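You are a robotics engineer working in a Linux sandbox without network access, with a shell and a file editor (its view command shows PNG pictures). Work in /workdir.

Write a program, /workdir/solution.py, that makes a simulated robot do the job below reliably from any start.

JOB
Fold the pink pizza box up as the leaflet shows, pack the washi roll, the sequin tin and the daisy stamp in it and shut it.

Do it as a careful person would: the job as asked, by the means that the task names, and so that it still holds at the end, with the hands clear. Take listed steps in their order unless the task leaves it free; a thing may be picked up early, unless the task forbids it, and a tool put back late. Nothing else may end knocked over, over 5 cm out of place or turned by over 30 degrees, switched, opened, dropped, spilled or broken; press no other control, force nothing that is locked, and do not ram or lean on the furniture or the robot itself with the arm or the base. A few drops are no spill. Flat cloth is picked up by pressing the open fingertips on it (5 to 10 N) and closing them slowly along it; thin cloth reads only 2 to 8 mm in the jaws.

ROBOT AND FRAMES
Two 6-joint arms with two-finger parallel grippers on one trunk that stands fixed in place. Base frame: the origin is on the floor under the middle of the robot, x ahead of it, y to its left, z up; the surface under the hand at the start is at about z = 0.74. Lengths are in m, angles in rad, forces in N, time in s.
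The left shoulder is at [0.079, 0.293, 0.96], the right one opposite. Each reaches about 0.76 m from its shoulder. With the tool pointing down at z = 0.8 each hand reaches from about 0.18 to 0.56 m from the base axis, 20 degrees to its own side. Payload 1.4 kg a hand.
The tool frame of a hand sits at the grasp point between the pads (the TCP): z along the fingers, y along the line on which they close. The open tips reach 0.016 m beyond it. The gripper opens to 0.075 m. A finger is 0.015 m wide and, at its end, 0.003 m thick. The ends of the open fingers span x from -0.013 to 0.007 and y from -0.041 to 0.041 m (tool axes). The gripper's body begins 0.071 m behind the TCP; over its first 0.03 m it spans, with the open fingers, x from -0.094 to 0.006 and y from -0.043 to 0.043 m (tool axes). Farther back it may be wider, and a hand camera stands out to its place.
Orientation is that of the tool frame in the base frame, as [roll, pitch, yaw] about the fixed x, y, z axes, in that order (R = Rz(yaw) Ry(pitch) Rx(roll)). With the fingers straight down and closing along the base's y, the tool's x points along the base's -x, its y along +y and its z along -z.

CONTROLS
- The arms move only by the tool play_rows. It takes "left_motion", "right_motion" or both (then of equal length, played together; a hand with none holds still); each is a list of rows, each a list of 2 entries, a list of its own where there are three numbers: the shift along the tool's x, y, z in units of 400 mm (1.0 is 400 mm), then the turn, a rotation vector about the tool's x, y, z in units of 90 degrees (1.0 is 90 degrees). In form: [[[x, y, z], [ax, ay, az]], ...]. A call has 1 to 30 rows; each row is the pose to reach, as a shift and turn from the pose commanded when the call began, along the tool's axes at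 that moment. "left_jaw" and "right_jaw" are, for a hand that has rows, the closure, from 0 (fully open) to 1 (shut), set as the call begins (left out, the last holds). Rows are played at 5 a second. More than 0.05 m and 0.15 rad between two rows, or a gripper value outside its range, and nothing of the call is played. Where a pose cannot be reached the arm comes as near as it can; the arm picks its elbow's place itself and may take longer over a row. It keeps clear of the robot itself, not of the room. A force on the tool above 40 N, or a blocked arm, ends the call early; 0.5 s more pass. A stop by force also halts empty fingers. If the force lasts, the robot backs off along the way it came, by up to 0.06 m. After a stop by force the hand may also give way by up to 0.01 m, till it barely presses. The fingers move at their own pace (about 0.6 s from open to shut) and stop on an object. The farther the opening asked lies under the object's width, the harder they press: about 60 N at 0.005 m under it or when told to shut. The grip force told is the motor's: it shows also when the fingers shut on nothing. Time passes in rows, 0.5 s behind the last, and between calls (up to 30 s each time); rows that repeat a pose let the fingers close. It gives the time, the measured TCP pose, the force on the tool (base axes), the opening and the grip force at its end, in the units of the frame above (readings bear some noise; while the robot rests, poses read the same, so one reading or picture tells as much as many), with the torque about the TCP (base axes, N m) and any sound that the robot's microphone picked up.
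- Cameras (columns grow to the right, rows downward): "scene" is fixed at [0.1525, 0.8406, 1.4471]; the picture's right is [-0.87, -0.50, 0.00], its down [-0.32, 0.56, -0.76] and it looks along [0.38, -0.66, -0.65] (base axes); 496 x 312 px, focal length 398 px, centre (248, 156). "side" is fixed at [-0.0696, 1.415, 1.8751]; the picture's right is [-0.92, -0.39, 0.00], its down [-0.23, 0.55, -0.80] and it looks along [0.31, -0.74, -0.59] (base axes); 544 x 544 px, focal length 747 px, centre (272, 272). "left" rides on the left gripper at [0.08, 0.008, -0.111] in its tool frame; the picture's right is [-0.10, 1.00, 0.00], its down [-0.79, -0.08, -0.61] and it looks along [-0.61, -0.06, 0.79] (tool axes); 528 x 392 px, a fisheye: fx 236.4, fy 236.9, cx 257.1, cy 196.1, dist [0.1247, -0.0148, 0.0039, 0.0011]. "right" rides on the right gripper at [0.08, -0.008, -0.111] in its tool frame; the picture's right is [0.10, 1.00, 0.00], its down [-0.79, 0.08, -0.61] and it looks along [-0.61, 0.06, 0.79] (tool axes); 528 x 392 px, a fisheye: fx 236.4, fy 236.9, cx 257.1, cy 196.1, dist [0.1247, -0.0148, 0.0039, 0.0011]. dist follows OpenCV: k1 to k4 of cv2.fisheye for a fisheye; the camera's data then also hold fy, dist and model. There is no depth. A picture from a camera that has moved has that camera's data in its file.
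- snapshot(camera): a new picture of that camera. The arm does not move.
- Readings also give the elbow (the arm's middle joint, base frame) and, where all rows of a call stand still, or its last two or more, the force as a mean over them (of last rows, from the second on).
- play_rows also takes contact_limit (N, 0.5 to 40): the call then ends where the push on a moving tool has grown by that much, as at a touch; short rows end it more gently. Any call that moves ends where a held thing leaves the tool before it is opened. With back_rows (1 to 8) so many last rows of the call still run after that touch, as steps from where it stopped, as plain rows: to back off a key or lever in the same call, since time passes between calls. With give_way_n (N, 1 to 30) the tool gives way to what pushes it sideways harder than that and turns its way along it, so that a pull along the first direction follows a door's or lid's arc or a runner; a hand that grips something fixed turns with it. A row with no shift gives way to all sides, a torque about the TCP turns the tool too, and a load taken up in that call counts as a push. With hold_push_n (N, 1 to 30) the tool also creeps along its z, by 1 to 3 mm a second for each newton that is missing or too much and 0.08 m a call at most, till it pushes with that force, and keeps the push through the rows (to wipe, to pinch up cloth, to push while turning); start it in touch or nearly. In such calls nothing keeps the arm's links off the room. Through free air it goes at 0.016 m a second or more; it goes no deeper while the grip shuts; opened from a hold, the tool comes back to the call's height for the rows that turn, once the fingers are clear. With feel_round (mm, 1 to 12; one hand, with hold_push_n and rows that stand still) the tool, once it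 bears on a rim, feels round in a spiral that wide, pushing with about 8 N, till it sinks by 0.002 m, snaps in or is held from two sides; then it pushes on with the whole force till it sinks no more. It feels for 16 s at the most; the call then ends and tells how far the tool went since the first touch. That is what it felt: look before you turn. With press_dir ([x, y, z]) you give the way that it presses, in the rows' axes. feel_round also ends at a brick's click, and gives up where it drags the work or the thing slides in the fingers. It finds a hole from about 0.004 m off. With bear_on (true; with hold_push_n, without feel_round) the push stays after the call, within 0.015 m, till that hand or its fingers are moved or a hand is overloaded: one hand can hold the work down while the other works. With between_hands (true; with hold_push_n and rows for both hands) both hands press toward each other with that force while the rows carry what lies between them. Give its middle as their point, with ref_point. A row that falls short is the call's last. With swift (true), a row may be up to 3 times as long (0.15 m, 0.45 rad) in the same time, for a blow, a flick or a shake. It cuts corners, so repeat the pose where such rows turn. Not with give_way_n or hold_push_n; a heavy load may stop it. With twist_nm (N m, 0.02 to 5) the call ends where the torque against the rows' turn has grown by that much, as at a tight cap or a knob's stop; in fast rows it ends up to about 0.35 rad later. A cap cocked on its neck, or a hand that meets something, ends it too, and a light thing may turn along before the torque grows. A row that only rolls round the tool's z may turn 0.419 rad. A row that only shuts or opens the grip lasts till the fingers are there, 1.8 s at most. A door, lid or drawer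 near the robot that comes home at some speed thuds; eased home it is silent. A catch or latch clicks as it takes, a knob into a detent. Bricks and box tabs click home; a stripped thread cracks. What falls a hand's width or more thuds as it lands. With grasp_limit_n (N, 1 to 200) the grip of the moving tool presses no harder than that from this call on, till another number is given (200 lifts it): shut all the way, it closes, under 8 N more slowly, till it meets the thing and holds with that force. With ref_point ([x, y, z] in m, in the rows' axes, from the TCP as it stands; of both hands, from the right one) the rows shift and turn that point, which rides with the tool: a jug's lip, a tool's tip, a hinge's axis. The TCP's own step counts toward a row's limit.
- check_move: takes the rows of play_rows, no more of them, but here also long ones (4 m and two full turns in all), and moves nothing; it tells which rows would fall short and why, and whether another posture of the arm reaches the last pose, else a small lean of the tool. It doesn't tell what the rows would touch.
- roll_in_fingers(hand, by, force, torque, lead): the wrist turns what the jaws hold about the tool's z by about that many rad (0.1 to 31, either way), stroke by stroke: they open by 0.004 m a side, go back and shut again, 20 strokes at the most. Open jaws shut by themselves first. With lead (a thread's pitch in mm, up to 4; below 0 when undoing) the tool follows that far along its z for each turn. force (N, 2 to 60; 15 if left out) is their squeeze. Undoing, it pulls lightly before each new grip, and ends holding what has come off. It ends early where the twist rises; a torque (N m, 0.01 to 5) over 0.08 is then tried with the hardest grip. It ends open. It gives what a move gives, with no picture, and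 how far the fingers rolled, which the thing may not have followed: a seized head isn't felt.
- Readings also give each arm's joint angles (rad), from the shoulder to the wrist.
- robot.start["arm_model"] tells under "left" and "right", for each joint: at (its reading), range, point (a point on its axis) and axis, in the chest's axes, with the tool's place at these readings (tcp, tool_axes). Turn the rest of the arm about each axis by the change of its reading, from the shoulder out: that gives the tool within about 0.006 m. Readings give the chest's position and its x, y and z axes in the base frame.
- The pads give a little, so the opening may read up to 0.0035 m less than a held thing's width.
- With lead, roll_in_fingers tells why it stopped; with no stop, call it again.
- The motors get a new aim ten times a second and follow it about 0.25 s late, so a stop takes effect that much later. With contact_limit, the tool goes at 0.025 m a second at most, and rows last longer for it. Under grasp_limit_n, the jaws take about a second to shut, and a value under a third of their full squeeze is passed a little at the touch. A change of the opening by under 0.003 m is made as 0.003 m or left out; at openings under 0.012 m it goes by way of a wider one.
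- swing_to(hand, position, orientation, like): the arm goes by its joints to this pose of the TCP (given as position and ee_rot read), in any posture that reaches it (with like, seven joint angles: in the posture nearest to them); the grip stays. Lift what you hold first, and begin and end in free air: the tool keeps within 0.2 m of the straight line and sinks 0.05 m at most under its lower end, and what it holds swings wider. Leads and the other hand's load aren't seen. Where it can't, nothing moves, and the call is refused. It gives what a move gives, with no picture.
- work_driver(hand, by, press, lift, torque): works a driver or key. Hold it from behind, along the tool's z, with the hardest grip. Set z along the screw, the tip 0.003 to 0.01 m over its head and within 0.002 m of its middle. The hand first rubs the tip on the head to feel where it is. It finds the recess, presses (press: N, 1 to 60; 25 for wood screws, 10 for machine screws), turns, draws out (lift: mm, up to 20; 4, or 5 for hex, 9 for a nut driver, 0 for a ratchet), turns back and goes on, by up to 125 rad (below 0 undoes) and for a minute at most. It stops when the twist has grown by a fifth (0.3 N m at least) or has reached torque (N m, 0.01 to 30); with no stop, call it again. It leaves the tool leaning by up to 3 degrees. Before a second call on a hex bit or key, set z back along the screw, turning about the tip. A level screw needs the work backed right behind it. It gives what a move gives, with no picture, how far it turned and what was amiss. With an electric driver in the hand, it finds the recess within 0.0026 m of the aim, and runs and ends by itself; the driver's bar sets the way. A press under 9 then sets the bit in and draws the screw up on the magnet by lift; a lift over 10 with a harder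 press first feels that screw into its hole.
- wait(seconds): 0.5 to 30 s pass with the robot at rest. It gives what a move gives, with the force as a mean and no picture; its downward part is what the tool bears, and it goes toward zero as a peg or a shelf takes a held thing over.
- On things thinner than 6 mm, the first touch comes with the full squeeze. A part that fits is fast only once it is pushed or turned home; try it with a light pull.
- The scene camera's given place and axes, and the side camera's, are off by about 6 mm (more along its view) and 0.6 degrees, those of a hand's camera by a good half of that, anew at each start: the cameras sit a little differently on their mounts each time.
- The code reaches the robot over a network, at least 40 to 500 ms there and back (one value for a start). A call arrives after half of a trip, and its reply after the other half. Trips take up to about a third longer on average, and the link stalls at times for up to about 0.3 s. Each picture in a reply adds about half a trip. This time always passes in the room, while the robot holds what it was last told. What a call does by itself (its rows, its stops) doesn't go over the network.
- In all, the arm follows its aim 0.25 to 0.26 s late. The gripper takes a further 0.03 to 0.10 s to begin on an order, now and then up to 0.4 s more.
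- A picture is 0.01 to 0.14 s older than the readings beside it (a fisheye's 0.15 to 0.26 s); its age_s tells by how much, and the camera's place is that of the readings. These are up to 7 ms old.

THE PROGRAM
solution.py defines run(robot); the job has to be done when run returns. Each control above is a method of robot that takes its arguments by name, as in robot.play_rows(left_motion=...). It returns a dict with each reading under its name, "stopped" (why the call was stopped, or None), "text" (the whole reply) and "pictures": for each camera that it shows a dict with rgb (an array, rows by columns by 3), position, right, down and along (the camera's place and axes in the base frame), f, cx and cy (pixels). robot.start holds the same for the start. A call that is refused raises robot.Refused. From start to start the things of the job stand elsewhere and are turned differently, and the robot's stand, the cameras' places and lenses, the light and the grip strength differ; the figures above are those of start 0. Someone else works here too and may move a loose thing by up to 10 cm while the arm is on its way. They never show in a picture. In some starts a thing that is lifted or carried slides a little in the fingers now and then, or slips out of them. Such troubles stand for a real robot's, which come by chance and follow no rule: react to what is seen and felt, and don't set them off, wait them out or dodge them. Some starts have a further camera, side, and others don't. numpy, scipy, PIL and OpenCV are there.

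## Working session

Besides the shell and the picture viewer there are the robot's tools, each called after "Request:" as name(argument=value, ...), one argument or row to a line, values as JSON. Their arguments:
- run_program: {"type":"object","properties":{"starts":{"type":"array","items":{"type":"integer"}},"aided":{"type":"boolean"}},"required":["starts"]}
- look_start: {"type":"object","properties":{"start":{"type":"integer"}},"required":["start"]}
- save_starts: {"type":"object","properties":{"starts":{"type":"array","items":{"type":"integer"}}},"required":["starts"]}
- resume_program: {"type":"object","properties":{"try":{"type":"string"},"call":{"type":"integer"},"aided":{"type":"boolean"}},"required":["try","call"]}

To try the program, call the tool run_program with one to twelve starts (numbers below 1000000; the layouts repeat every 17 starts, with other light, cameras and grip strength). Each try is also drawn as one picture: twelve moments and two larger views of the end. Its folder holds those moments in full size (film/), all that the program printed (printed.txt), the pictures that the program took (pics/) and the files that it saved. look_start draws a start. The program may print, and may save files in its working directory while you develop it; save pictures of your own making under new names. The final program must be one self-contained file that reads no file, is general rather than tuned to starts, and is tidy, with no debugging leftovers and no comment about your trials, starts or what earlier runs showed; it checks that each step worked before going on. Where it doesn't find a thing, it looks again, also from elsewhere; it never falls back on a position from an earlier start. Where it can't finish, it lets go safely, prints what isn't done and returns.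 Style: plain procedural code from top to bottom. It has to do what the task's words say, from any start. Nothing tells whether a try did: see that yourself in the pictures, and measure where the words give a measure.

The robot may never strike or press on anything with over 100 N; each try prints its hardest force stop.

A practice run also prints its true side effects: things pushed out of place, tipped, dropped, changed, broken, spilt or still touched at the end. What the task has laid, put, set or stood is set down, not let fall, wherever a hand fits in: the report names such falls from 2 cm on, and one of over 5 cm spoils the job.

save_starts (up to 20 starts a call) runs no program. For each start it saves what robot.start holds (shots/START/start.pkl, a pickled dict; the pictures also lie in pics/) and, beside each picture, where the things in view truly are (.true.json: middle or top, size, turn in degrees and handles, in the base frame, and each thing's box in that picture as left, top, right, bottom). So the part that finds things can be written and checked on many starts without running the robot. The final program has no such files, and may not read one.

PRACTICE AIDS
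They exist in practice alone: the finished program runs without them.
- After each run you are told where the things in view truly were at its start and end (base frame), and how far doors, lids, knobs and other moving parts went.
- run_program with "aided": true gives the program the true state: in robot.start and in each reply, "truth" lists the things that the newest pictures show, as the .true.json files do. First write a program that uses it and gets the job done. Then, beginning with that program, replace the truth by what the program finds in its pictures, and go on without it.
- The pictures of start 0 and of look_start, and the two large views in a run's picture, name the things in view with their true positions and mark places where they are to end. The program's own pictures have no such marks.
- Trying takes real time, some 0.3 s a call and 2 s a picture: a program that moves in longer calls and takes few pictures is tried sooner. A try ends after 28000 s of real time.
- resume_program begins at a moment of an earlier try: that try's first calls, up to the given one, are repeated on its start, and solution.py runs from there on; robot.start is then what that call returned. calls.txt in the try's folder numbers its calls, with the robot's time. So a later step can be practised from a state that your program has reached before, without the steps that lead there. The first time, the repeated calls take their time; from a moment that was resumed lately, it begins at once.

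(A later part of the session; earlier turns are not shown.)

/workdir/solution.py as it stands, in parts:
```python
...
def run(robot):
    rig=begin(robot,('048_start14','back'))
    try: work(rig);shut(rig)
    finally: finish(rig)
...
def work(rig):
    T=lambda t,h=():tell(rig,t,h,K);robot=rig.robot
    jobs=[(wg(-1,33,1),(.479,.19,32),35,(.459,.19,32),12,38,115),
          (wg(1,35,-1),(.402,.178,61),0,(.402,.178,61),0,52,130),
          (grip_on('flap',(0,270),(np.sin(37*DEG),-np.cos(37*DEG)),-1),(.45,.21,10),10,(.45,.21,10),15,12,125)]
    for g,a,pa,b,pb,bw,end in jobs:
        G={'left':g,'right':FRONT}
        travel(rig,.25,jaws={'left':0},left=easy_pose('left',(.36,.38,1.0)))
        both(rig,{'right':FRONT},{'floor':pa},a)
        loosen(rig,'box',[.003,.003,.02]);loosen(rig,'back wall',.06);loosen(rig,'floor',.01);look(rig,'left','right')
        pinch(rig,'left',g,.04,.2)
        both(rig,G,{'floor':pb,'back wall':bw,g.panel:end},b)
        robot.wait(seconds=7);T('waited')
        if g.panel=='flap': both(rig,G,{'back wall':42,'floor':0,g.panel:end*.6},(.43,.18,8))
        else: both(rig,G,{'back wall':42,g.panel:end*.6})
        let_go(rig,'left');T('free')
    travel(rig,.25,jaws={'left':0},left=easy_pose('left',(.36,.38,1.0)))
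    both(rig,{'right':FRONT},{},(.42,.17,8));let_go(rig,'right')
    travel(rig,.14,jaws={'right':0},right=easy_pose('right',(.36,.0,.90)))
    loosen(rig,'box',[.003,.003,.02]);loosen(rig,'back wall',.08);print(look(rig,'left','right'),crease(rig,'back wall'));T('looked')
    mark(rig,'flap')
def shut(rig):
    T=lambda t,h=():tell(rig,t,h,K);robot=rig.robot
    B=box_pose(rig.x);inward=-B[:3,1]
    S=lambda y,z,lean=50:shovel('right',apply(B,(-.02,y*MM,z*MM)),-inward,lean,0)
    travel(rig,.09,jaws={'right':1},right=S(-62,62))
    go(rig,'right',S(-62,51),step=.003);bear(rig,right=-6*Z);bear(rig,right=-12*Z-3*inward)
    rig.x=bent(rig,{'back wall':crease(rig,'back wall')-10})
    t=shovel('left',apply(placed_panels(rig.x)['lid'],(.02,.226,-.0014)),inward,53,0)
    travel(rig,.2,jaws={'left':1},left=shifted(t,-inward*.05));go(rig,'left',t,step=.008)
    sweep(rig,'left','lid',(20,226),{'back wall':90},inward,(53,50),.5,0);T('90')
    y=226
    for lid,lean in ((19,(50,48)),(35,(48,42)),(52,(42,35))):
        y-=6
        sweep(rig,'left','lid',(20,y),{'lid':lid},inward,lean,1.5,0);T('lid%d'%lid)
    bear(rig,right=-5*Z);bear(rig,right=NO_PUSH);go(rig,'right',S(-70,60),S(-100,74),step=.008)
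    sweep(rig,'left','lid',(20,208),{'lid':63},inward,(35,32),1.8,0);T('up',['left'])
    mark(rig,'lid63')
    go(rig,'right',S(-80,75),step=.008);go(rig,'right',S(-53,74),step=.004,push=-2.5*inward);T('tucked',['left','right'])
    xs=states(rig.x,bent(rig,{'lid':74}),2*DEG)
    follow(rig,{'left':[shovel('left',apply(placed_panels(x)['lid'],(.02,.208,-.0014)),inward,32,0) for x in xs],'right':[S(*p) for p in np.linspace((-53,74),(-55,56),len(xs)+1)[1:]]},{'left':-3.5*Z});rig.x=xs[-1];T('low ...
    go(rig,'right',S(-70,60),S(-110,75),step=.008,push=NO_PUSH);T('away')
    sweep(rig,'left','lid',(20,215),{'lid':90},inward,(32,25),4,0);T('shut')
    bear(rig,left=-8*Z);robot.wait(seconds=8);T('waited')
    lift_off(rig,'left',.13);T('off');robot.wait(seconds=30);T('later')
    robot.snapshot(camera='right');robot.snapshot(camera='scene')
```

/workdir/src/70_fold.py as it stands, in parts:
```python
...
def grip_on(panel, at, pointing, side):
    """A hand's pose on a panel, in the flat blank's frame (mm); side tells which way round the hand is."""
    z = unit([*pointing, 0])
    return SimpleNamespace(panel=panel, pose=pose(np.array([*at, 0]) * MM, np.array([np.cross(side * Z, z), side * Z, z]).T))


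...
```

```bash
cd /workdir; cat src/62_look.py src/65_drag.py src/70_fold.py; cat dev/harness.py dev/lib.py dev/mont.py dev/last.py
```

```text
# ---------------------------------------------------------------- looking

CELL = 0.004


def face_points(x):
    """Points spread evenly over all panels, in the box's frame."""
    panels = panel_poses(dict(zip(HINGES, x[HINGE_SLOTS])))
    grid = np.mgrid[-120:121:12, -163:281:12, :1].reshape(3, -1).T * MM
    points = []
    for name, outline in OUTLINES.items():
        contour = outline[:, :2].astype(np.float32)
        points += [apply(panels[name], p) for p in grid if cv2.pointPolygonTest(contour, tuple(p[:2]), False) >= 0]
    return np.array(points)


def box_votes(x, shot, places):
    """For places in the room: 1 where the picture shows pink there, -1 where it shows wood, else 0."""
    magenta = gaussian_filter(shot.pink + shot.red, 1)
    votes = (shot.bright > 3.8) * (((magenta > 0.2) & (shot.pink < 0.2)) * 1.0 - ((magenta < -0.04) & (shot.pink < -0.18)))
    seen = apply(inverse(camera_pose(x, shot)), places)
    return np.nan_to_num(sample(votes, project(shot.picture, seen))) * (seen[..., 2] > 0.02)


def search_box(rig, shots, reach, swing):
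    """Try all places within a reach and a turn of the believed one, and take the one that is most pink."""
    here, points = rig.x[SLOT["box"]].copy(), face_points(rig.x)
    half, margin = int(reach / CELL), int(0.33 / CELL)
    steps = np.arange(-half - margin, half + margin + 1) * CELL
    grid = np.stack(np.meshgrid(here[0] + steps, here[1] + steps, [TABLE], indexing="ij"), -1)[:, :, 0]
    levels = np.round(points[:, 2] / 0.008).astype(int)
    maps = {level: sum(box_votes(rig.x, shot, grid + Z * level * 0.008) for shot in shots).astype(np.float32)
            for level in set(levels)}
    best = (-np.inf, here)
    for yaw in here[2] + np.arange(-swing, swing + 1e-6, 2.5 * DEG):
        cells = np.round(points @ turn(Z, yaw).T / CELL).astype(int) + margin
        total = sum(maps[level][i:i + 2 * half + 1, j:j + 2 * half + 1] for level, (i, j, _) in zip(levels, cells))
        i, j = np.unravel_index(total.argmax(), total.shape)
        if total[i, j] > best[0]:
            best = (total[i, j], [here[0] + (i - half) * CELL, here[1] + (j - half) * CELL, yaw])
    if best[0] > 0.2 * len(points):
        forget(rig, "box", [0.008, 0.008, 0.05], best[1])


def look(rig, *cameras, reach=0.0, swing=0.6):
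    """Fit the box in new pictures, searching for it first if a reach is given. Gives the best share that fitted."""
    shots = [take(rig, camera) for camera in cameras]
    if reach:
        search_box(rig, shots, reach, swing)
    return max([fit_box(rig, shot) for shot in shots])


def learn_arms(rig):
    """Show each hand's camera the box from several postures, which tells that arm's errors."""
    for hand in ("right", "left"):
        middle = box_pose(rig.x)[:3, 3]
        out = middle - arm_base(hand)
        spot = middle - unit(out * [1, 1, 0]) * max(0.06, np.hypot(out[0], out[1]) - 0.52)
        for tilt, roll, height in ((20, 0, 0.16), (30, -60, 0.10), (35, 50, 0.08), (25, 0, 0.07)):
            travel(rig, 0.07, **{hand: easy_pose(hand, spot + Z * height, tilt, roll)})
            shot = take(rig, hand)
            if height > 0.15:
                fit_fingertips(rig, shot)
            fit_box(rig, shot)
        if hand == "right":
            travel(rig, right=easy_pose(hand, (0.33, -0.15, 0.88)))
# ---------------------------------------------------------------- sliding the box about

TRAY_LINE, LEAFLET_LINE, EDGE_LINE = 0.075, 0.64, 0.30
DRAG_PUSH = 5.0


def frame_at(place):
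    return pose((place[0], place[1], TABLE), turn(Z, place[2]))


def slide_path(rig, goal):
    """Places (x, y, yaw) to the goal: first away from the tray and the leaflet, then round, then in."""
    here = rig.x[SLOT["box"]].copy()
    goal = np.array([goal[0], goal[1], here[2] + (goal[2] - here[2] + np.pi) % (2 * np.pi) - np.pi])
    panels = panel_poses(dict(zip(HINGES, rig.x[HINGE_SLOTS])))
    corners = np.vstack([apply(panels[name], OUTLINES[name]) for name in PANELS])
    marks = [here]
    for place in np.linspace(here, goal, int(abs(goal[2] - here[2]) / 0.1) + 1, endpoint=False):
        spread = apply(frame_at(place), corners)
        marks.append(place + [min(LEAFLET_LINE - spread[:, 0].max(), 0), max(TRAY_LINE - spread[:, 1].min(), 0), 0])
    marks.append(goal)
    return [place for a, b in zip(marks, marks[1:])
            for place in np.linspace(a, b, int(np.linalg.norm((b - a) * [1, 1, 0.15]) / 0.012) + 2)[1:]]


def pick_spots(rig, places, spots):
    """The spots for the two hands that take the box farthest along the places, and how far that is."""
    frames = [box_pose(rig.x)] + [frame_at(place) for place in places]
    balls = {hand: [] for hand in HANDS}
    for hand in HANDS:
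        for spot in spots:
            balls[hand].append([])
            for frame in frames:
                at = apply(frame, spot)
                tip = pressing_pose(hand, at)
                if at[0] < EDGE_LINE or joint_room(hand, tip) < 0.1:
                    break
                balls[hand][-1].append(arm_balls(hand, tip))
    best = (0, 0, None, None)
    for left, left_balls in zip(spots, balls["left"]):
        for right, right_balls in zip(spots, balls["right"]):
            gaps = [arm_gap(a, b) for a, b in zip(left_balls, right_balls)]
            count = np.argmax(np.array(gaps + [0]) < 0.025) - 1
            apart = np.linalg.norm(left - right)
            if apart > 0.11 and (count, -abs(apart - 0.2)) > best[:2]:
                best = (count, -abs(apart - 0.2), left, right)
    if best[0] < 1:
        raise Trouble("the box lies where the two hands can't slide it")
    return {"left": best[2], "right": best[3]}, best[0]


def slide_once(rig, goal, spots):
    """Press on the box with both hands and slide it toward the goal as far as they can go."""
    places = slide_path(rig, goal)
    chosen, count = pick_spots(rig, places, [np.array([x, y, 2.8]) * MM for x, y in spots])
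    frames = [box_pose(rig.x)] + [frame_at(place) for place in places[:count]]
    down = {hand: pressing_pose(hand, apply(frames[0], spot)) for hand, spot in chosen.items()}
    travel(rig, jaws={"left": 1, "right": 1}, **{hand: shifted(tip, 0.015 * Z) for hand, tip in down.items()})
    follow(rig, {hand: between(rig.aim[hand], tip, 0.004) for hand, tip in down.items()})
    bear(rig, left=-DRAG_PUSH * Z, right=-DRAG_PUSH * Z)
    paths, pushes = {}, {}
    for hand, spot in chosen.items():
        track = np.array([apply(frame, spot) for frame in frames])
        moves = np.diff(track, axis=0)
        paths[hand] = [pressing_pose(hand, at) for at in track[1:]]
        pushes[hand] = DRAG_PUSH * (0.6 * moves / (np.linalg.norm(moves, axis=1)[:, None] + 0.001) - Z)
    follow(rig, paths, pushes)
    bear(rig, left=-DRAG_PUSH * Z, right=-DRAG_PUSH * Z)
    bear(rig, left=NO_PUSH, right=NO_PUSH)
    follow(rig, {hand: between(rig.aim[hand], raised(hand, rig.aim[hand], 0.11), 0.012) for hand in HANDS},
           jaws={"left": 0, "right": 0})
    rig.x[SLOT["box"]] = places[count - 1]
    print(chosen, count, len(places), (places[count - 1] * [1e3, 1e3, 57.3]).round())
# ---------------------------------------------------------------- working on panels

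JAW_SPAN = 0.075
SET_SHARE = 0.59


def jaw_for(gap):
    return 1 - gap / JAW_SPAN


def other(hand):
    return "left" if hand == "right" else "right"


def bent(rig, angles, place=None):
    """The unknowns with some creases at other angles (degrees), and perhaps the box at another place."""
    x = rig.x.copy()
    for hinge, angle in angles.items():
        x[SLOT[hinge]] = angle * DEG
    if place is not None:
        x[SLOT["box"]] = place
    return x


def states(a, b, step=5 * DEG):
    """The box's states on the way from a (left out) to b."""
    change = np.abs(b - a)
    count = int(max(change[HINGE_SLOTS].max() / step, (change[SLOT["box"]] / (0.01, 0.01, 0.06)).max())) + 1
    return np.linspace(a, b, count + 1)[1:]


def grip_on(panel, at, pointing, side):
    """A hand's pose on a panel, in the flat blank's frame (mm); side tells which way round the hand is."""
    z = unit([*pointing, 0])
    return SimpleNamespace(panel=panel, pose=pose(np.array([*at, 0]) * MM, np.array([np.cross(side * Z, z), side * Z, z]).T))


def gripping(x, grip):
    return placed_panels(x)[grip.panel] @ grip.pose


def backed(tip, distance):
    return tip @ pose((0, 0, -distance))


def bend(rig, hand, grip, angles, place=None, push=None):
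    """Take a pinched panel to new crease angles, or slide the box by it."""
    goal = bent(rig, angles, place)
    follow(rig, {hand: [gripping(x, grip) for x in states(rig.x, goal)]}, None if push is None else {hand: push})
    rig.x = goal


def set_jaw(rig, hand, gap, rows=5):
    follow(rig, {hand: [rig.aim[hand]]}, jaws={hand: jaw_for(gap)}, rest=rows)


def let_go(rig, hand, back=0.04):
    bear(rig, **{hand: NO_PUSH})
    set_jaw(rig, hand, 0.03, 3)
    go(rig, hand, backed(rig.aim[hand], back), step=0.01)


def hold_down(rig, hand, spot, force):
    """Press shut fingers on a spot (mm, in the box's frame)."""
    tip = pressing_pose(hand, apply(box_pose(rig.x), np.array([*spot, 2.8]) * MM))
    travel(rig, jaws={hand: 1}, **{hand: shifted(tip, 0.015 * Z)})
    go(rig, hand, tip, step=0.004)
    bear(rig, **{hand: -force * Z})


def lift_off(rig, hand, height=0.09):
    bear(rig, **{hand: NO_PUSH})
    go(rig, hand, raised(hand, rig.aim[hand], height), step=0.012)


def shovel(hand, at, inward, lean, gap):
    """The hand leaning back from a level direction, with its lower fingertip at a place."""
    pointing = inward * np.sin(lean * DEG) - Z * np.cos(lean * DEG)
    upward = inward * np.cos(lean * DEG) + Z * np.sin(lean * DEG)
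    return hand_pose(hand, at + upward * gap / 2, pointing, upward)


def felt(rig, hand, point, height):
    """Learn from a touch that a point of the hand is at a known height."""
    arm = read_joints(rig, hand), rig.heading[hand], rig.push[hand]
    slots = np.concatenate([SLOT[hand, name] for name in ARM_ERRORS])
    expected, matrix = slopes(lambda x: apply(true_tip(x, hand, *arm), point)[2:], rig.x, slots)
    loosen(rig, (hand, "drift"), [0, 0, 0.003, 0, 0, 0])
    rig.x, rig.cov = kalman(rig.x, rig.cov, matrix, height - expected, np.array([0.0005 ** -2]))


def get_under(rig, hand, edge, inward):
    """Raise a flat edge by friction with one corner of a fingertip, and swing the other corner under it."""
    gap = 0.03
    plain = shovel(hand, edge, inward, 20, gap)[:3, :3]
    along = np.cross(Z, inward)
    corner = np.array([-0.006, -np.sign(plain[:, 1] @ inward) * gap / 2, 0])
    side = np.sign(plain[:, 0] @ along)

    def placed(ahead, up, roll, yaw, lean=0):
        rot = turn(along, -lean * DEG) @ turn(Z, side * yaw * DEG) @ turn(inward, -side * roll * DEG) @ plain
        return pose(edge + (ahead * inward + up * Z) * MM - rot @ corner, rot)

    travel(rig, jaws={hand: jaw_for(gap)}, **{hand: placed(-14, 14, 0, 15)})
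    go(rig, hand, placed(-12, 0, 0, 15), step=0.005, push=-4 * Z, rest=2)
    felt(rig, hand, corner, TABLE + 0.001)
    go(rig, hand, placed(0, 0, 0, 15), step=0.003, push=4 * inward - 3 * Z)
    marks = np.array([[0, 0, 0, 0, 15, 0, 4, -3], [3, 0, 0, 0, 15, 0, 7.5, -2], [12, 0, 15, 20, 15, 0, 7.5, 0],
                      [20, 0, 15, 20, -20, 0, 7.5, 0], [27, 5, 15, 20, -20, 30, 3, 0], [29, 10, 15, 20, -20, 30, 2, 0]])
    rows = np.array([np.interp(np.arange(1, 30), marks[:, 0], column) for column in marks.T[1:]]).T
    follow(rig, {hand: [placed(*row[:5]) for row in rows]}, {hand: rows[:, 5:] @ [inward, Z]})


def sweep(rig, hand, panel, spot, angles, inward, leans, force, gap=0.035):
    """Push a panel round with the lower fingertip on its outer face."""
    steps = states(rig.x, bent(rig, angles))
    frames = [placed_panels(x)[panel] for x in steps]
    path = [shovel(hand, apply(frame, (spot[0] * MM, spot[1] * MM, -BOARD / 2)), inward, lean, gap)
            for frame, lean in zip(frames, np.linspace(*leans, len(frames)))]
    pushes = [frame[:3, 2] * force * min((k + 1) / 3, 1) + rig.push[hand] * max(1 - (k + 1) / 3, 0) for k, frame in enumerate(frames)]
    follow(rig, {hand: path}, {hand: pushes}, {hand: jaw_for(gap)})
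    rig.x = steps[-1]


def ready(hand):
    return easy_pose(hand, (0.33, 0.36 if hand == "left" else 0.03, 0.87))


def stand_back(rig):
    travel(rig, 0.1, jaws={"left": 0, "right": 0}, **{hand: ready(hand) for hand in HANDS})


def standing_edges(x):
    places = edge_places(x, EDGE_POINT, EDGE_PANEL)
    return places[places[:, 2] > TABLE + 0.012]


def choose_hold(rig, hand, work, later, spots):
    """The spot to press on that leaves most room for the other hand's poses and the standing panels."""
    others = [arm_balls(other(hand), tip) for tip in work]
    edges = np.vstack([standing_edges(x) for x in states(rig.x, later, 30 * DEG)] + [standing_edges(rig.x)])

    def room(spot):
        tip = pressing_pose(hand, apply(box_pose(rig.x), np.array([*spot, 2.8]) * MM))
        if tip[0, 3] < EDGE_LINE or joint_room(hand, tip) < 0.08 or tip[2, 2] > -np.cos(33 * DEG):
            return -1
        balls = arm_balls(hand, tip)
        return min(3 * hand_gap(tip, edges), *(arm_gap(balls, b) for b in others))

    spot = max(spots, key=room)
    return spot, room(spot)


def reach_of(rig, hand, grip, hinge, angle):
    """How far toward an angle a hand can turn a panel in one grip."""
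    reached = crease(rig, hinge)
    if joint_room(hand, backed(gripping(rig.x, grip), 0.04)) > 0.05:
        for x in states(rig.x, bent(rig, {hinge: angle})):
            if joint_room(hand, gripping(x, grip)) < 0.05:
                break
            reached = float(x[SLOT[hinge][0]]) / DEG
    return reached


def pinch(rig, hand, grip, gap=0.04, height=0.09):
    """Come down on a panel's edge and shut the fingers on it. True if it is between them."""
    tip = gripping(rig.x, grip)
    travel(rig, height, jaws={hand: jaw_for(gap)}, **{hand: backed(tip, 0.04)})
    go(rig, hand, tip, step=0.006)
    set_jaw(rig, hand, 0)
    print("gap", rig.reply[hand + "_finger_gap"], rig.reply[hand + "_gripper_force"])
    return rig.reply[hand + "_finger_gap"] > 0.0008


def carry(rig, hand, grips, *places):
    """Pinch a wall and slide the box by it through some places (x, y, yaw in degrees)."""
    marks = [rig.x] + [bent(rig, {}, (px, py, yaw * DEG)) for px, py, yaw in places]
    turns = np.round((rig.x[SLOT["box"][2]] - marks[1][SLOT["box"][2]]) / (2 * np.pi))
    rig.x[SLOT["box"][2]] -= turns * 2 * np.pi
    way = [rig.x] + [x for a, b in zip(marks, marks[1:]) for x in states(a, b)]
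    grip = max(grips, key=lambda g: min(joint_room(hand, gripping(x, g)) for x in way))
    if not pinch(rig, hand, grip):
        let_go(rig, hand)
        raise Trouble("the wall wasn't between the fingers")
    follow(rig, {hand: [shifted(gripping(x, grip), 0.002 * Z) for x in way]}, rest=2)
    rig.x[SLOT["box"]] = way[-1][SLOT["box"]]
    let_go(rig, hand)
    loosen(rig, "box", [0.004, 0.004, 0.03])
import sys,pickle,time,os,traceback
import lib
from lib import *
SHORT={'left side':'Ls','right side':'Rs','left front ear':'Lfe','right front ear':'Rfe','left back ear':'Lbe','right back ear':'Rbe','front wall':'fw','wall top':'top','inner wall':'in','back wall':'bw','lid':'lid','left lid wing':'Lw','right lid wing':'Rw','lid flap':'flap'}
class Spy:
    def __init__(s,robot): s.r=robot;s.start=robot.start;s.Refused=robot.Refused;s.n=0;s.log=[];s.truth=robot.start.get('truth',[]);s.rig=None;s.t=robot.start['time']
    def __getattr__(s,name):
        def f(**kw):
            s.n+=1
            r=getattr(s.r,name)(**kw)
            if 'truth' in r: s.truth=r['truth']
            s.t=r.get('time',s.t)
            odd=[k+': '+str(r[k])[:150] for k in r if not k.startswith(('left_','right_','chest','left joints','right joints')) and k not in ('time','text','pictures','truth','taken') and r[k] is not None]
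            if odd: print('   [%d]'%s.n,odd)
            s.log.append(dict(n=s.n,name=name,kw=kw,r={k:v for k,v in r.items() if k!='text'},rig=pack(s.rig) if s.rig else None))
            return r
        return f
def pack(rig):
    import copy
    return {k:copy.deepcopy(v) for k,v in vars(rig).items() if k!='robot'}
def angles(rig):
    return {SHORT[t['name'][15:]]:t['now'] for t in rig.robot.truth if 'now' in t}
def tell(rig,tag='',hands=(),keys=None):
    a=angles(rig);b=[t for t in rig.robot.truth if t['name']=='pink pizza box']
    s=f"[{rig.robot.n} {rig.robot.t:.0f}s] {tag} "+' '.join(f'{k}={a[k]:.0f}' for k in SHORT.values() if k in a and (abs(a[k])>0.9 if keys is None else k in keys))
    if b: s+=f" box {b[0]['centre'][0]*1e3:.0f},{b[0]['centre'][1]*1e3:.0f},{b[0]['yaw']:.0f}"+(f" tilt {b[0]['tilt']}" if b[0]['tilt'] else '')
    B=inverse(box_pose(rig.x))
    if b:
        e=rig.x[SLOT['box']]-truth_box(rig.robot.truth);s+=f" est{e[0]*1e3:+.0f}{e[1]*1e3:+.0f}{((e[2]/DEG+180)%360-180):+.0f}"
    for h in hands:
        p=(B@tip_pose(rig,h))[:3,3]*1e3;e=p-(B@rig.aim[h])[:3,3]*1e3
        s+=f" |{h[0]} at {p[0]:.0f},{p[1]:.0f},{p[2]:.1f} err {e[0]:.1f},{e[1]:.1f},{e[2]:.1f} F {np.round(B[:3,:3]@rig.reply[h+'_wrist_force']).astype(int)}"
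    print(s)
def mark(rig,name):
    d=pack(rig);d['n']=rig.robot.n
    pickle.dump(d,open(f'mark_{name}.pkl','wb'));print(f'MARK {name} call {rig.robot.n}')
def begin(robot,resume=None):
    spy=Spy(robot)
    if resume:
        d=pickle.load(open('/workdir/runs/%s/mark_%s.pkl'%resume,'rb'));spy.n=d.pop('n')
        rig=SimpleNamespace(robot=spy,**d)
        if not hasattr(rig,'push'): rig.push={'left':np.zeros(3),'right':-Z*8}
        k=ENDS[-1]-len(rig.x);rig.x=np.pad(rig.x,(0,k));rig.cov=np.pad(rig.cov,(0,k))
        if 'left_position' in robot.start: rig.reply=robot.start
    else: rig=new_rig(spy)
    spy.rig=rig
    return rig
def finish(rig): pickle.dump(rig.robot.log,open('log.pkl','wb'))
def tz(rig,name):
    t=[t for t in rig.robot.truth if t['name']=='pink pizza box '+name]
    return round((t[0]['centre'][2]-TABLE)*1e3) if t else None
import glob
for _f in sorted(glob.glob('/workdir/src/*.py')): exec(compile(open(_f).read(),_f,'exec'))
np.set_printoptions(precision=4,suppress=True,linewidth=200)
def save(n,im): cv2.imwrite('/workdir/v/'+n+'.png',im[...,::-1])
class Fake:
    def __init__(s,start): s.start=start;s.pics=start['pictures']
    def snapshot(s,camera): return {'pictures':s.pics}
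def overlay(rig,shot,s=1,x=None,full=False):
    x=rig.x if x is None else x
    im=cv2.resize(shot.picture['rgb'],None,fx=s,fy=s,interpolation=cv2.INTER_CUBIC)
    px=silhouette(x,shot)[2]
    if full: px=project(shot.picture,apply(inverse(camera_pose(x,shot)),edge_places(x,EDGE_POINT,EDGE_PANEL)))
    for u,v in (px+0.5)*s:
        if 1<=u<im.shape[1]-1 and 1<=v<im.shape[0]-1: im[int(v),int(u)]=(0,0,255);im[int(v)-(s>1),int(u)]=(0,0,255)
    return im
def truth_box(T):
    b=[t for t in T if t['name']=='pink pizza box']
    return np.array([*b[0]['centre'][:2],b[0]['yaw']*DEG]) if b else None
import sys,glob,cv2,numpy as np
run=sys.argv[1];sel=sys.argv[2];sc=float(sys.argv[3]) if len(sys.argv)>3 else 1;cols=int(sys.argv[4]) if len(sys.argv)>4 else 3
d=glob.glob(f'/workdir/runs/{run}*')[0]
fs=[f for f in sorted(glob.glob(d+'/pics/*.png')) if not f.split('/')[-1].startswith('000')]
if sel=='film': fs=sorted(glob.glob(d+'/film/*.png'))
else: fs=eval('fs[%s]'%sel) if ':' in sel else [fs[int(i)] for i in sel.split(',')]
ims=[]
for f in fs:
    im=cv2.imread(f)
    if 'left' in f or 'right' in f: im=im[:300]
    im=cv2.resize(im,None,fx=sc,fy=sc,interpolation=cv2.INTER_CUBIC if sc>=1 else cv2.INTER_AREA)
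    cv2.putText(im,f.split('/')[-1][:-4],(4,14),0,0.5,(0,255,0),1);ims.append(im)
H=max(i.shape[0] for i in ims);W=max(i.shape[1] for i in ims)
ims=[np.pad(i,((0,H-i.shape[0]),(0,W-i.shape[1]),(0,0))) for i in ims]
while len(ims)%cols: ims.append(ims[0]*0)
cv2.imwrite('/workdir/v/a.png',np.vstack([np.hstack(ims[i:i+cols]) for i in range(0,len(ims),cols)]))
import sys,glob,pickle; sys.path.insert(0,'/workdir/dev')
from lib import *
L=pickle.load(open(glob.glob(f'/workdir/runs/{sys.argv[1]}*')[0]+'/log.pkl','rb'))
e=L[-1];r=e['r'];rig=SimpleNamespace(**e['rig'])
print({k:v for k,v in r.items() if k not in('pictures','truth','chest axes','chest position')})
for h in HANDS:
    if h+'_motion' in e['kw']:
        print(h,len(e['kw'][h+'_motion']))
        for row in e['kw'][h+'_motion'][::3]:
            m=rig.ordered[h]@pose(np.array(row[0])*.4,spin(np.array(row[1])*np.pi/2))@inverse(TIP_TO_TCP)
            o=other(h);print(m[:3,3],joints_for(h,m),round(arm_gap(arm_balls(h,m),arm_balls(o,read_tcp(r,o)@inverse(TIP_TO_TCP)))*1e3))
```

View /workdir/start0/pics/000_scene.png

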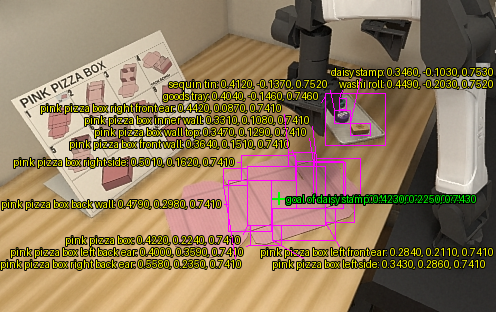

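```bash
cd /workdir; ls -t v | head -80; ls runs | head -70; cat start0/pics/*.true.json 2>/dev/null | head -50; ls shots/14/pics
```

```text
a.png
all_side.png
all_scene_b.png
all_scene_a.png
s0_right.png
s0_left.png
s0_scene.png
s0_side.png
002_start0
003_start0
004_start16
004_start8
005_start16
006_start4
007_start8
008_start8
009_start8
010_start8
011_start8
012_start8
013_start8
014_start8
015_start8
016_start8
017_start12
017_start14
018_start14
019_start14
020_start14
021_start14
022_start14
023_start14
024_start14
025_start14
026_start14
027_start14
028_start14
029_start14
030_start14
031_start14
032_start14
033_start14
034_start14
035_start14
036_start14
037_start14
038_start14
039_start14
040_start14
041_start14
042_start14
043_start14
044_start14
045_start14
046_start14
047_start14
048_start14
049_start14
050_start14
051_start14
052_start14
053_start14
054_start14
055_start14
056_start14
057_start14
058_start14
059_start14
000_left.json
000_left.png
000_left.true.json
000_right.json
000_right.png
000_right.true.json
000_scene.json
000_scene.png
000_scene.true.json
000_side.json
000_side.png
000_side.true.json
```

```bash
cd /workdir; ls runs/002_start0/pics runs/003_start0/pics; cat runs/002_start0/solution.py | head -40; cat shots/14/pics/000_side.true.json | head -c 3500
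```

```text
runs/002_start0/pics:
000_left.json
000_left.png
000_right.json
000_right.png
000_scene.json
000_scene.png
000_side.json
000_side.png
003_left.json
003_left.png
006_left.json
006_left.png
010_left.json
010_left.png
013_left.json
013_left.png
017_left.json
017_left.png

runs/003_start0/pics:
000_left.json
000_left.png
000_right.json
000_right.png
000_scene.json
000_scene.png
000_side.json
000_side.png
002_left.json
002_left.png
005_left.json
005_left.png
007_left.json
007_left.png
009_left.json
009_left.png
012_left.json
012_left.png
import numpy as np, time, os, sys
from scipy.spatial.transform import Rotation as Rot
np.set_printoptions(precision=4,suppress=True,linewidth=200)
def run(robot):
    print(os.getcwd(), os.listdir('.'))
    print([a for a in dir(robot) if not a.startswith('_')])
    s=robot.start
    print(s.keys())
    cmd={h:(np.array(s[h+'_position']),Rot.from_euler('xyz',s[h+'_ee_rot']).as_matrix()) for h in('left','right')}
    def go(h,p,R,**kw):
        p0,R0=cmd[h]
        d=R0.T@(p-p0);w=Rot.from_matrix(R0.T@R).as_rotvec()
        n=int(max(np.linalg.norm(d)/0.03,np.linalg.norm(w)/0.12))+1
        rows=[[list(d*k/n/0.4),list(w*k/n/(np.pi/2))] for k in range(1,n+1)]
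        rows+=[rows[-1]]*2
        if kw.pop('check',0): print(robot.check_move(**{h+'_motion':rows}))
        r=robot.play_rows(**{h+'_motion':rows},**kw)
        cmd[h]=(p,R)
        print('cmd',p,Rot.from_matrix(R).as_euler('xyz'))
        print(r['text'],list(r['pictures'].keys()),[k for k in r])
        return r
    D=np.diag([-1.,1,-1])
    R=Rot.from_euler('y',-38,degrees=True).as_matrix()@D
    for cam in ([0.64,0.28,1.0],[0.70,0.38,1.0],[0.68,0.17,1.0],[0.66,0.38,0.95],[0.65,0.17,0.95]):
        p=np.array(cam)-R@np.array([0.08,0.008,-0.111])
        go('left',p,R,check=1)
        r=robot.snapshot(camera='left')
        print(r['text'])
{"time_s": 0.0, "things": [{"name": "pink pizza box", "centre": [0.46, 0.279, 0.741], "size": [0.153, 0.138, 0.003], "yaw": -160.0, "tilt": 0, "foot_top_z": [0.74, 0.743], "box": [260, 325, 337, 377]}, {"name": "washi roll", "centre": [0.593, -0.082, 0.752], "size": [0.044, 0.044, 0.016], "yaw": 99.0, "tilt": 0, "foot_top_z": [0.744, 0.76], "box": [276, 224, 294, 240]}, {"name": "pink pizza box inside", "top": [0.461, 0.277, 0.743], "size": [0.126, 0.101], "yaw": -160.0}, {"name": "sequin tin", "centre": [0.518, -0.07, 0.752], "size": [0.046, 0.046, 0.017], "yaw": 111.0, "tilt": 0, "foot_top_z": [0.744, 0.761], "box": [303, 232, 322, 248]}, {"name": "daisy stamp", "centre": [0.45, -0.101, 0.753], "size": [0.048, 0.032, 0.018], "yaw": 91.0, "tilt": 0, "foot_top_z": [0.744, 0.762], "box": [334, 228, 350, 246]}, {"name": "pink pizza box right back ear", "centre": [0.398, 0.157, 0.741], "handles": [[0.409, 0.139, 0.741]], "moves": "turns", "axis": [-0.94, -0.34, 0.0], "pivot": [0.388, 0.182, 0.741], "now": 0.0, "shut_open": [90.0, 0.0], "box": [328, 307, 350, 326]}, {"name": "pink pizza box right side", "centre": [0.366, 0.244, 0.741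], "moves": "turns", "axis": [-0.34, 0.94, 0.0], "pivot": [0.388, 0.252, 0.741], "now": -0.0, "shut_open": [90.0, 0.0], "box": [329, 325, 359, 373]}, {"name": "goods tray", "centre": [0.52, -0.082, 0.746], "size": [0.14, 0.23, 0.012], "yaw": 99.0, "tilt": 0, "foot_top_z": [0.74, 0.752], "box": [264, 216, 360, 263]}, {"name": "pink pizza box right lid wing", "centre": [0.439, 0.075, 0.741], "handles": [[0.429, 0.06, 0.741]], "moves": "turns", "axis": [-0.34, 0.94, 0.0], "pivot": [0.455, 0.084, 0.741], "now": 0.0, "shut_open": [90.0, 0.0], "box": [320, 273, 340, 308]}, {"name": "pink pizza box right front ear", "centre": [0.333, 0.333, 0.741], "handles": [[0.33, 0.356, 0.741]], "moves": "turns", "axis": [0.94, 0.34, 0.0], "pivot": [0.343, 0.306, 0.741], "now": -0.0, "shut_open": [90.0, 0.0], "box": [338, 372, 361, 396]}, {"name": "pink pizza box back wall", "centre": [0.492, 0.191, 0.741], "moves": "turns", "axis": [-0.94, -0.34, 0.0], "pivot": [0.484, 0.214, 0.741], "now": -0.0, "shut_open": [90.0, 0.0], "box": [260, 309, 329, 328]}, {"name": "pink pizza box lid flap", "centre": [0.551, 0.03, 0.741], "handles": [[0.555, 0.018, 0.741]], "moves": "turns", "axis": [-0.94, -0.34, 0.0], "pivot": [0.544, 0.048, 0.741], "now": 0.0, "shut_open": [90.0, 0.0], "box": [262, 260, 317, 273]}, {"name": "pink pizza box lid", "centre": [0.522, 0.108, 0.741], "moves": "turns", "axis": [-0.94, -0.34, 0.0], "pivot": [0.5, 0.169, 0.741], "now": 0.0, "shut_open": [90.0, 0.0], "box": [259, 271, 325, 312]}, {"name": "pink pizza box front wall", "centre": [0.428, 0.366, 0.741], "moves": "turns", "axis": [0.94, 0.34, 0.0], "pivot": [0.437, 0.344, 0.741], "now": -0.0, "shut_open": [90.0, 0.0], "box": [263, 374, 340, 396]}, {"name": "pink pizza box wall top", "centre": [0.419, 0.392, 0.741], "moves":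 "turns", "axis": [0.94, 0.34, 0.0], "pivot": [0.42, 0.389, 0.741], "now": -0.0, "shut_open": [90.0, 0.0], "box": [266, 392, 338, 398]}, {"name": "pink pizza box inner wall", "centre": [0.41, 0.417, 0.741], "handles": [[0.405, 0.432, 0.741]], "moves": "turns", "axis": [0.94, 0.34, 0.0], "pivot": [0.418, 0.395, 0.741], "now": 0.0, "shut_open": [90.0, 0.0], "box": [267, 395, 340, 418]}]}
```

```bash
cd /workdir; python3 dev/mont.py 003 0,1,2,3 1.6 2; python3 - <<'E'
import cv2
a=cv2.imread('/workdir/v/a.png');print(a.shape)
E
```

```text
(960, 1690, 3)
```

View /workdir/v/a.png

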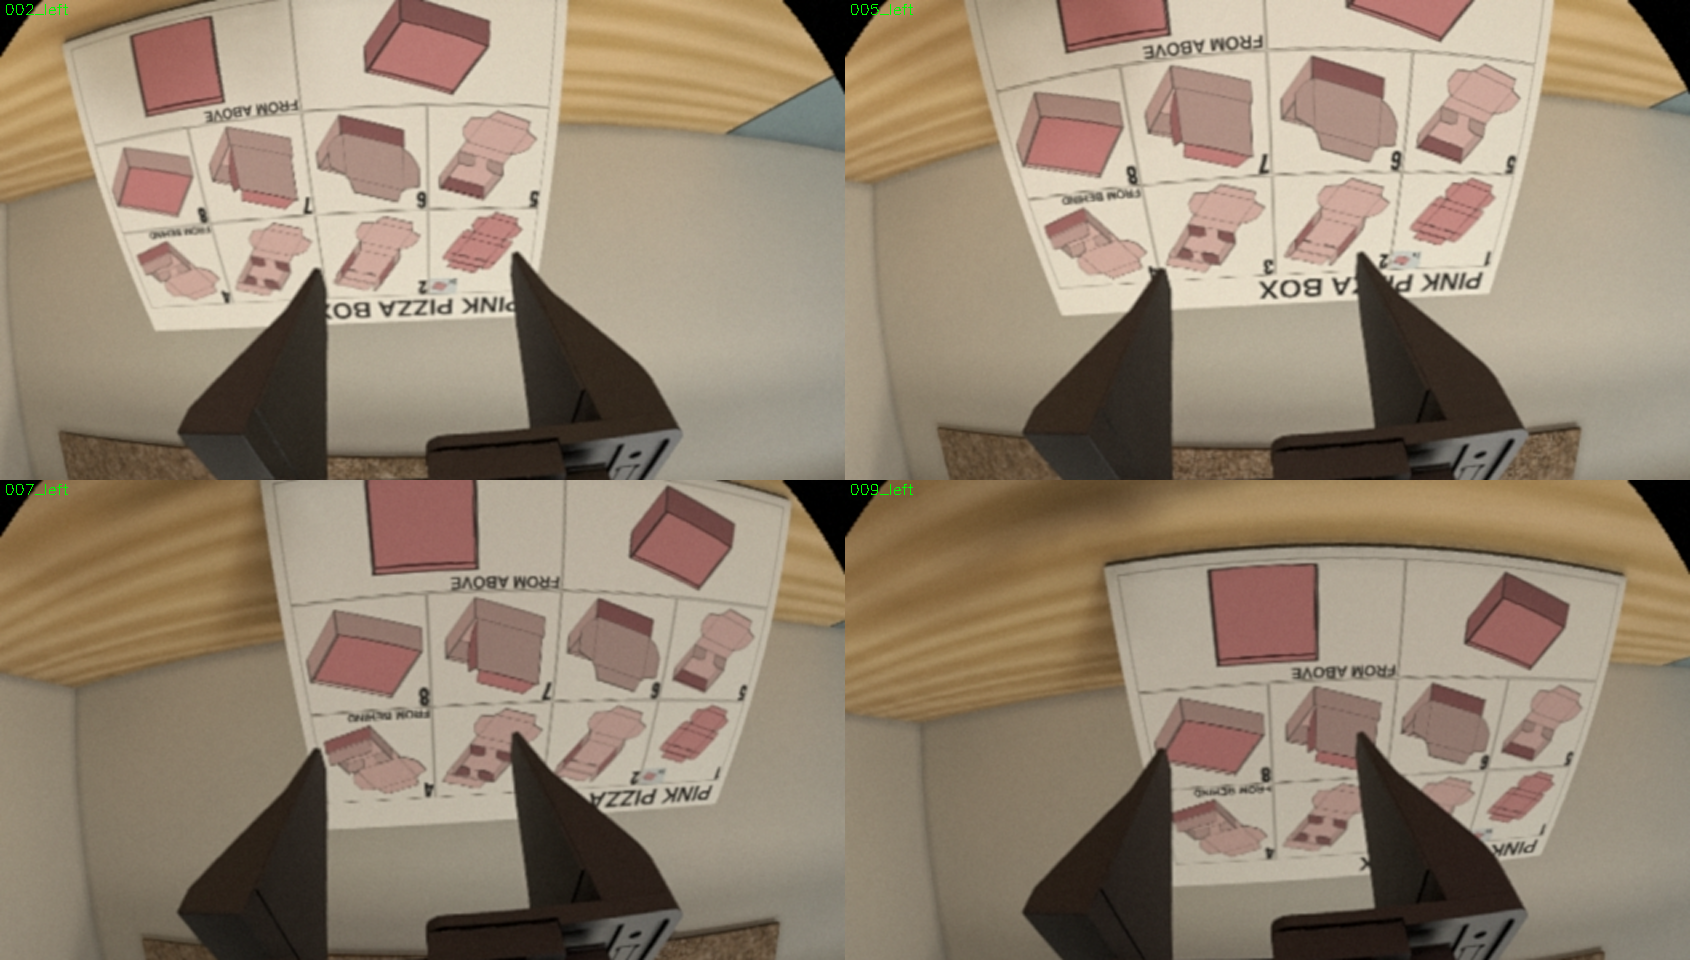

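```bash
cd /workdir; cat runs/057_start14/printed.txt | cut -c1-220; echo; cat runs/058_start14/printed.txt | cut -c1-220; echo; cat runs/059_start14/printed.txt | cut -c1-200; cat runs/058_start14/solution.py
```

```text
gap 0.0086 59.6
[363 925s] clamped Ls=89 Rs=89 Lbe=88 Rbe=86 fw=90 top=80 bw=20 flap=86 box 418,173,8 est+2-3+0 |r at -20,-61,53.7 err -0.2,1.4,2.7 F [ 0 -2 14]
[366 936s] 55 Ls=89 Rs=89 fw=90 top=80 bw=54 lid=4 Lw=89 Rw=90 flap=86 box 418,173,8 est+2-3+0 |l at 19,161,129.4 err -0.6,-0.8,-1.1 F [5 3 0] |r at -20,-60,53.7 err -0.2,1.6,2.7 F [ 0 -2 15]
[367 938s] 90 Ls=89 Rs=89 fw=90 top=80 bw=88 lid=8 Lw=89 Rw=90 flap=86 box 418,173,8 est+2-3+0 |l at 20,70,155.8 err 0.4,-0.2,-2.2 F [ 6  2 -1] |r at -20,-60,53.7 err -0.2,1.6,2.7 F [ 0 -3 15]
[368 940s] lid19 Ls=89 Rs=89 fw=90 top=80 bw=90 lid=23 Lw=89 Rw=90 flap=86 box 418,173,8 est+2-3+0 |l at 20,35,147.1 err -0.3,-2.1,0.2 F [4 3 0] |r at -20,-60,53.7 err -0.2,1.6,2.7 F [ 0 -2 15]
[369 942s] lid35 Ls=89 Rs=89 fw=90 top=80 bw=90 lid=39 Lw=89 Rw=90 flap=86 box 418,173,8 est+2-3+0 |l at 20,10,131.7 err -0.2,-4.5,2.4 F [5 1 1] |r at -20,-60,53.7 err -0.2,1.7,2.7 F [ 0 -2 15]
[370 943s] lid55 Ls=89 Rs=89 fw=90 top=80 bw=90 lid=59 Lw=89 Rw=90 flap=86 box 418,173,8 est+2-3+0 |l at 20,-8,102.4 err -0.2,-4.0,-0.0 F [-4  2  2] |r at -20,-60,53.6 err -0.2,1.7,2.6 F [ 0 -2 15]
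[373 948s] off Rs=89 Rbe=90 fw=90 top=80 bw=90 lid=59 Lw=89 Rw=90 flap=86 box 418,173,8 est+2-3+0 |l at 20,-8,101.8 err 0.3,-3.4,-0.7 F [-4  1  2] |r at -20,-102,66.5 err 0.1,-1.5,-3.5 F [ 5  3 -2]
[374 950s] lid69 Rs=89 Rbe=90 fw=90 top=80 bw=90 lid=73 Lw=89 Rw=90 flap=81 box 419,172,8 est+1-2+0 |l at 22,-18,81.7 err 1.5,-3.1,-1.4 F [-7  2  1] |r at -20,-102,66.8 err -0.3,-2.0,-3.2 F [ 5  3 -2]
MARK lid69 call 376

[377 952s] up Rs=89 Rbe=90 fw=90 top=80 bw=90 lid=67 Lw=89 Rw=90 flap=81 box 419,172,8 est+1-2+0 |l at 22,-12,90.0 err 2.0,-0.9,-1.7 F [ 5 -2  0] |r at -20,-102,67.2 err -0.4,-2.3,-2.8 F [ 6  2 -2]
[379 956s] tucked Ls=89 Rs=89 fw=90 top=80 bw=89 lid=68 Lw=89 Rw=90 flap=104 box 419,175,7 est+1-5+1 |l at 21,-12,89.5 err 1.0,-0.5,-2.2 F [ 5 -1  0] |r at -22,-51,73.2 err -1.9,1.7,-0.8 F [-7 -4  2]
[380 958s] lowered Ls=89 Rs=89 fw=90 top=80 bw=90 lid=78 Lw=89 Rw=90 flap=103 box 418,176,6 est+2-6+2 |l at 20,-18,74.0 err 0.1,0.0,-1.6 F [0 1 3] |r at -21,-53,55.6 err -1.2,1.6,-0.4 F [-1  0  2]
[382 961s] away Rs=89 Rbe=90 fw=90 top=80 bw=90 lid=78 Lw=89 Rw=90 flap=97 box 417,173,6 est+3-3+2 |l at 19,-20,73.6 err -0.7,-1.8,-2.0 F [0 1 3] |r at -20,-111,72.3 err 0.5,-1.4,-2.7 F [ 5  2 -2]
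[383 962s] shut Rs=90 Rbe=90 fw=90 top=80 bw=90 lid=92 Lw=89 Rw=90 flap=88 box 416,170,6 est+4+0+2 |l at 18,-27,49.3 err -2.2,1.4,-1.3 F [-5  3  4] |r at -21,-112,72.0 err -1.2,-2.2,-3.0 F [ 5  2 -1]
[384 964s] pressed Rs=90 Rbe=90 fw=90 top=80 bw=90 lid=92 Lw=89 Rw=90 flap=88 box 416,170,6 est+4+0+2 |l at 18,-28,49.7 err -2.4,1.0,-0.8 F [-5  2 10] |r at -21,-112,72.0 err -1.2,-2.2,-3.0 F [ 4  1 -2]
[385 972s] waited Rs=90 Rbe=90 fw=90 top=80 bw=90 lid=92 Lw=89 Rw=90 flap=88 box 417,170,6 est+3+0+2 |l at 18,-28,49.7 err -2.4,1.0,-0.8 F [-5  2 10] |r at -21,-112,72.0 err -1.2,-2.2,-3.0 F [ 4  1 -2]
MARK pressed call 385
[387 976s] off Ls=90 Rs=90 Rbe=89 fw=90 top=80 lid=61 Lw=89 Rw=90 flap=87 box 419,162,4 est+1+8+4 |l at 20,-28,128.1 err 0.3,0.7,-1.9 F [ 1  1 -3] |r at -21,-113,72.9 err -1.4,-2.6,-2.1 F [ 3  2 -2]
[388 987s] later Ls=90 Rs=90 Rbe=89 fw=90 top=80 lid=61 Lw=89 Rw=90 flap=87 box 419,162,4 est+1+8+4 |l at 20,-28,128.1 err 0.3,0.7,-1.9 F [ 1  1 -3] |r at -21,-113,72.9 err -1.4,-2.6,-2.1 F [ 3  2 -2]

gap 0.002 59.2
[308 782s] waited Ls=89 Rs=89 bw=40 lid=-0 Lw=115 flap=1 box 458,190,32 tilt 11 est+1+0+0
[312 790s] free Ls=89 Rs=89 lid=-1 Lw=67 flap=1 box 458,190,32 tilt 11 est+1+0+0
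gap 0.002 58.9
[322 827s] waited Ls=89 Rs=89 lid=-1 Lw=67 Rw=130 flap=1 box 399,180,62 tilt 1 est+3-2-1
[326 836s] free Ls=89 Rs=89 lid=-0 Rw=77 flap=1 box 401,179,61 est+1-1+0
gap 0.0022 59.1
[336 870s] waited Ls=89 Rs=89 bw=17 lid=-0 Lw=67 Rw=76 flap=123 box 448,206,10 tilt 13 est+2+4+0
[340 879s] free Ls=89 Rs=89 lid=0 Lw=67 flap=72 box 428,182,8 est+2-2+0
0.6827794561933535 31.476181008001884
[348 893s] looked Ls=89 Rs=89 lid=0 Lw=67 Rw=76 flap=72 box 421,174,7 est+1+1+0
MARK flap call 348
[355 916s] 90 Ls=89 Rs=89 bw=86 lid=7 Lw=67 Rw=76 flap=72 box 421,174,7 est+1+1+0
[356 918s] lid19 Ls=89 Rs=89 bw=90 lid=21 Lw=67 Rw=76 flap=72 box 421,174,7 est+1+1+0
[357 919s] lid35 Ls=89 Rs=89 bw=90 lid=37 Lw=67 Rw=76 flap=72 box 421,174,7 est+1+1+0
[358 921s] lid52 Ls=89 Rs=89 bw=91 lid=42 Lw=66 Rw=76 flap=72 box 421,174,7 est+1+1+0
[362 928s] up Ls=89 Rs=89 bw=90 lid=42 Lw=65 Rw=74 flap=72 box 428,129,5 est-6+46+2 |l at 24,-19,102.0 err 4.2,-8.7,10.6 F [-2  2  7]
MARK lid63 call 362
[364 932s] tucked Ls=89 bw=90 lid=41 Lw=65 Rw=74 flap=92 box 428,129,5 est-6+46+2 |l at 26,-16,98.2 err 5.6,-5.1,6.8 F [-1  4  7] |r at -21,-60,63.0 err -1.4,-7.2,-11.0 F [-6 -7 -1]
[365 934s] lowered Ls=89 bw=91 lid=42 Lw=65 Rw=74 flap=98 box 428,129,5 est-6+46+2 |l at 25,-17,96.9 err 5.4,0.2,21.6 F [ 1  5 16] |r at -20,-55,53.7 err 0.4,0.1,-2.3 F [ 0 -2  2]
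[366 936s] away Ls=89 Rs=89 bw=91 lid=42 Lw=65 Rw=74 flap=72 box 428,128,5 est-6+47+2
[367 938s] shut Ls=89 bw=90 lid=41 Lw=65 Rw=73 flap=72 box 427,85,2 est-5+90+5
[369 948s] waited Ls=89 Rs=89 bw=61 lid=25 Lw=65 Rw=73 box 424,54,2 est-2+121+5
[371 952s] off Ls=89 Rs=89 bw=61 lid=24 Rw=73 flap=72 box 420,50,5 tilt 2 est+2+125+2
[372 982s] later Ls=89 Rs=89 bw=61 lid=24 Rw=73 flap=72 box 420,49,6 tilt 3 est+2+126+1
import sys; sys.path.insert(0,'/workdir/dev')
from harness import *
def run(robot):
    rig=begin(robot,('057_start14','lid69'))
    try: work(rig)
    finally: finish(rig)
K=['Ls','Rs','Lbe','Rbe','fw','top','bw','lid','Lw','Rw','flap']
def work(rig):
    T=lambda t,h=('left','right'):tell(rig,t,h,K);robot=rig.robot
    B=box_pose(rig.x);inward=-B[:3,1]
    S=lambda y,z,lean=50:shovel('right',apply(B,(-.02,y*MM,z*MM)),-inward,lean,0)
    sweep(rig,'left','lid',(20,208),{'lid':63},inward,(30,32),1.5,0);T('up')
    go(rig,'right',S(-75,74),step=.008);go(rig,'right',S(-53,74),step=.004,push=-1.5*inward);T('tucked')
    xs=states(rig.x,bent(rig,{'lid':74}),2*DEG)
    follow(rig,{'left':[shovel('left',apply(placed_panels(x)['lid'],(.02,.208,-.0014)),inward,32,0) for x in xs],'right':[S(*p) for p in np.linspace((-53,74),(-55,56),len(xs)+1)[1:]]});rig.x=xs[-1];T('lowered')
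    robot.snapshot(camera='right')
    go(rig,'right',S(-70,60),S(-110,75),step=.008,push=NO_PUSH);T('away')
    sweep(rig,'left','lid',(20,215),{'lid':90},inward,(32,25),3,0);T('shut')
    bear(rig,left=-8*Z);T('pressed');robot.wait(seconds=8);T('waited')
    mark(rig,'pressed')
    lift_off(rig,'left',.13);T('off');robot.wait(seconds=10);T('later')
    robot.snapshot(camera='right');robot.snapshot(camera='scene')
```

```bash
cd /workdir; python3 - <<'E'
s=open('solution.py').read()
s=s.replace("('048_start14','back')","('050_start14','right')")
a=s.index("    jobs=[");b=s.index("    for g,a,pa")
s=s[:a]+"    jobs=[(grip_on('flap',(0,270),(np.sin(37*DEG),-np.cos(37*DEG)),-1),(.45,.21,10),10,(.45,.21,10),12,25,96)]\n"+s[b:]
s=s.replace("push=-2.5*inward);T('tucked'","push=-3.2*inward);T('tucked'")
s=s.replace("go(rig,'right',S(-70,60),S(-100,74),step=.008)","go(rig,'right',S(-75,58),S(-110,76),step=.008)")
s=s.replace("go(rig,'right',S(-80,75),step=.008);","go(rig,'right',S(-85,79),step=.008);")
open('solution.py','w').write(s)
E
```

```text
(no output)
```

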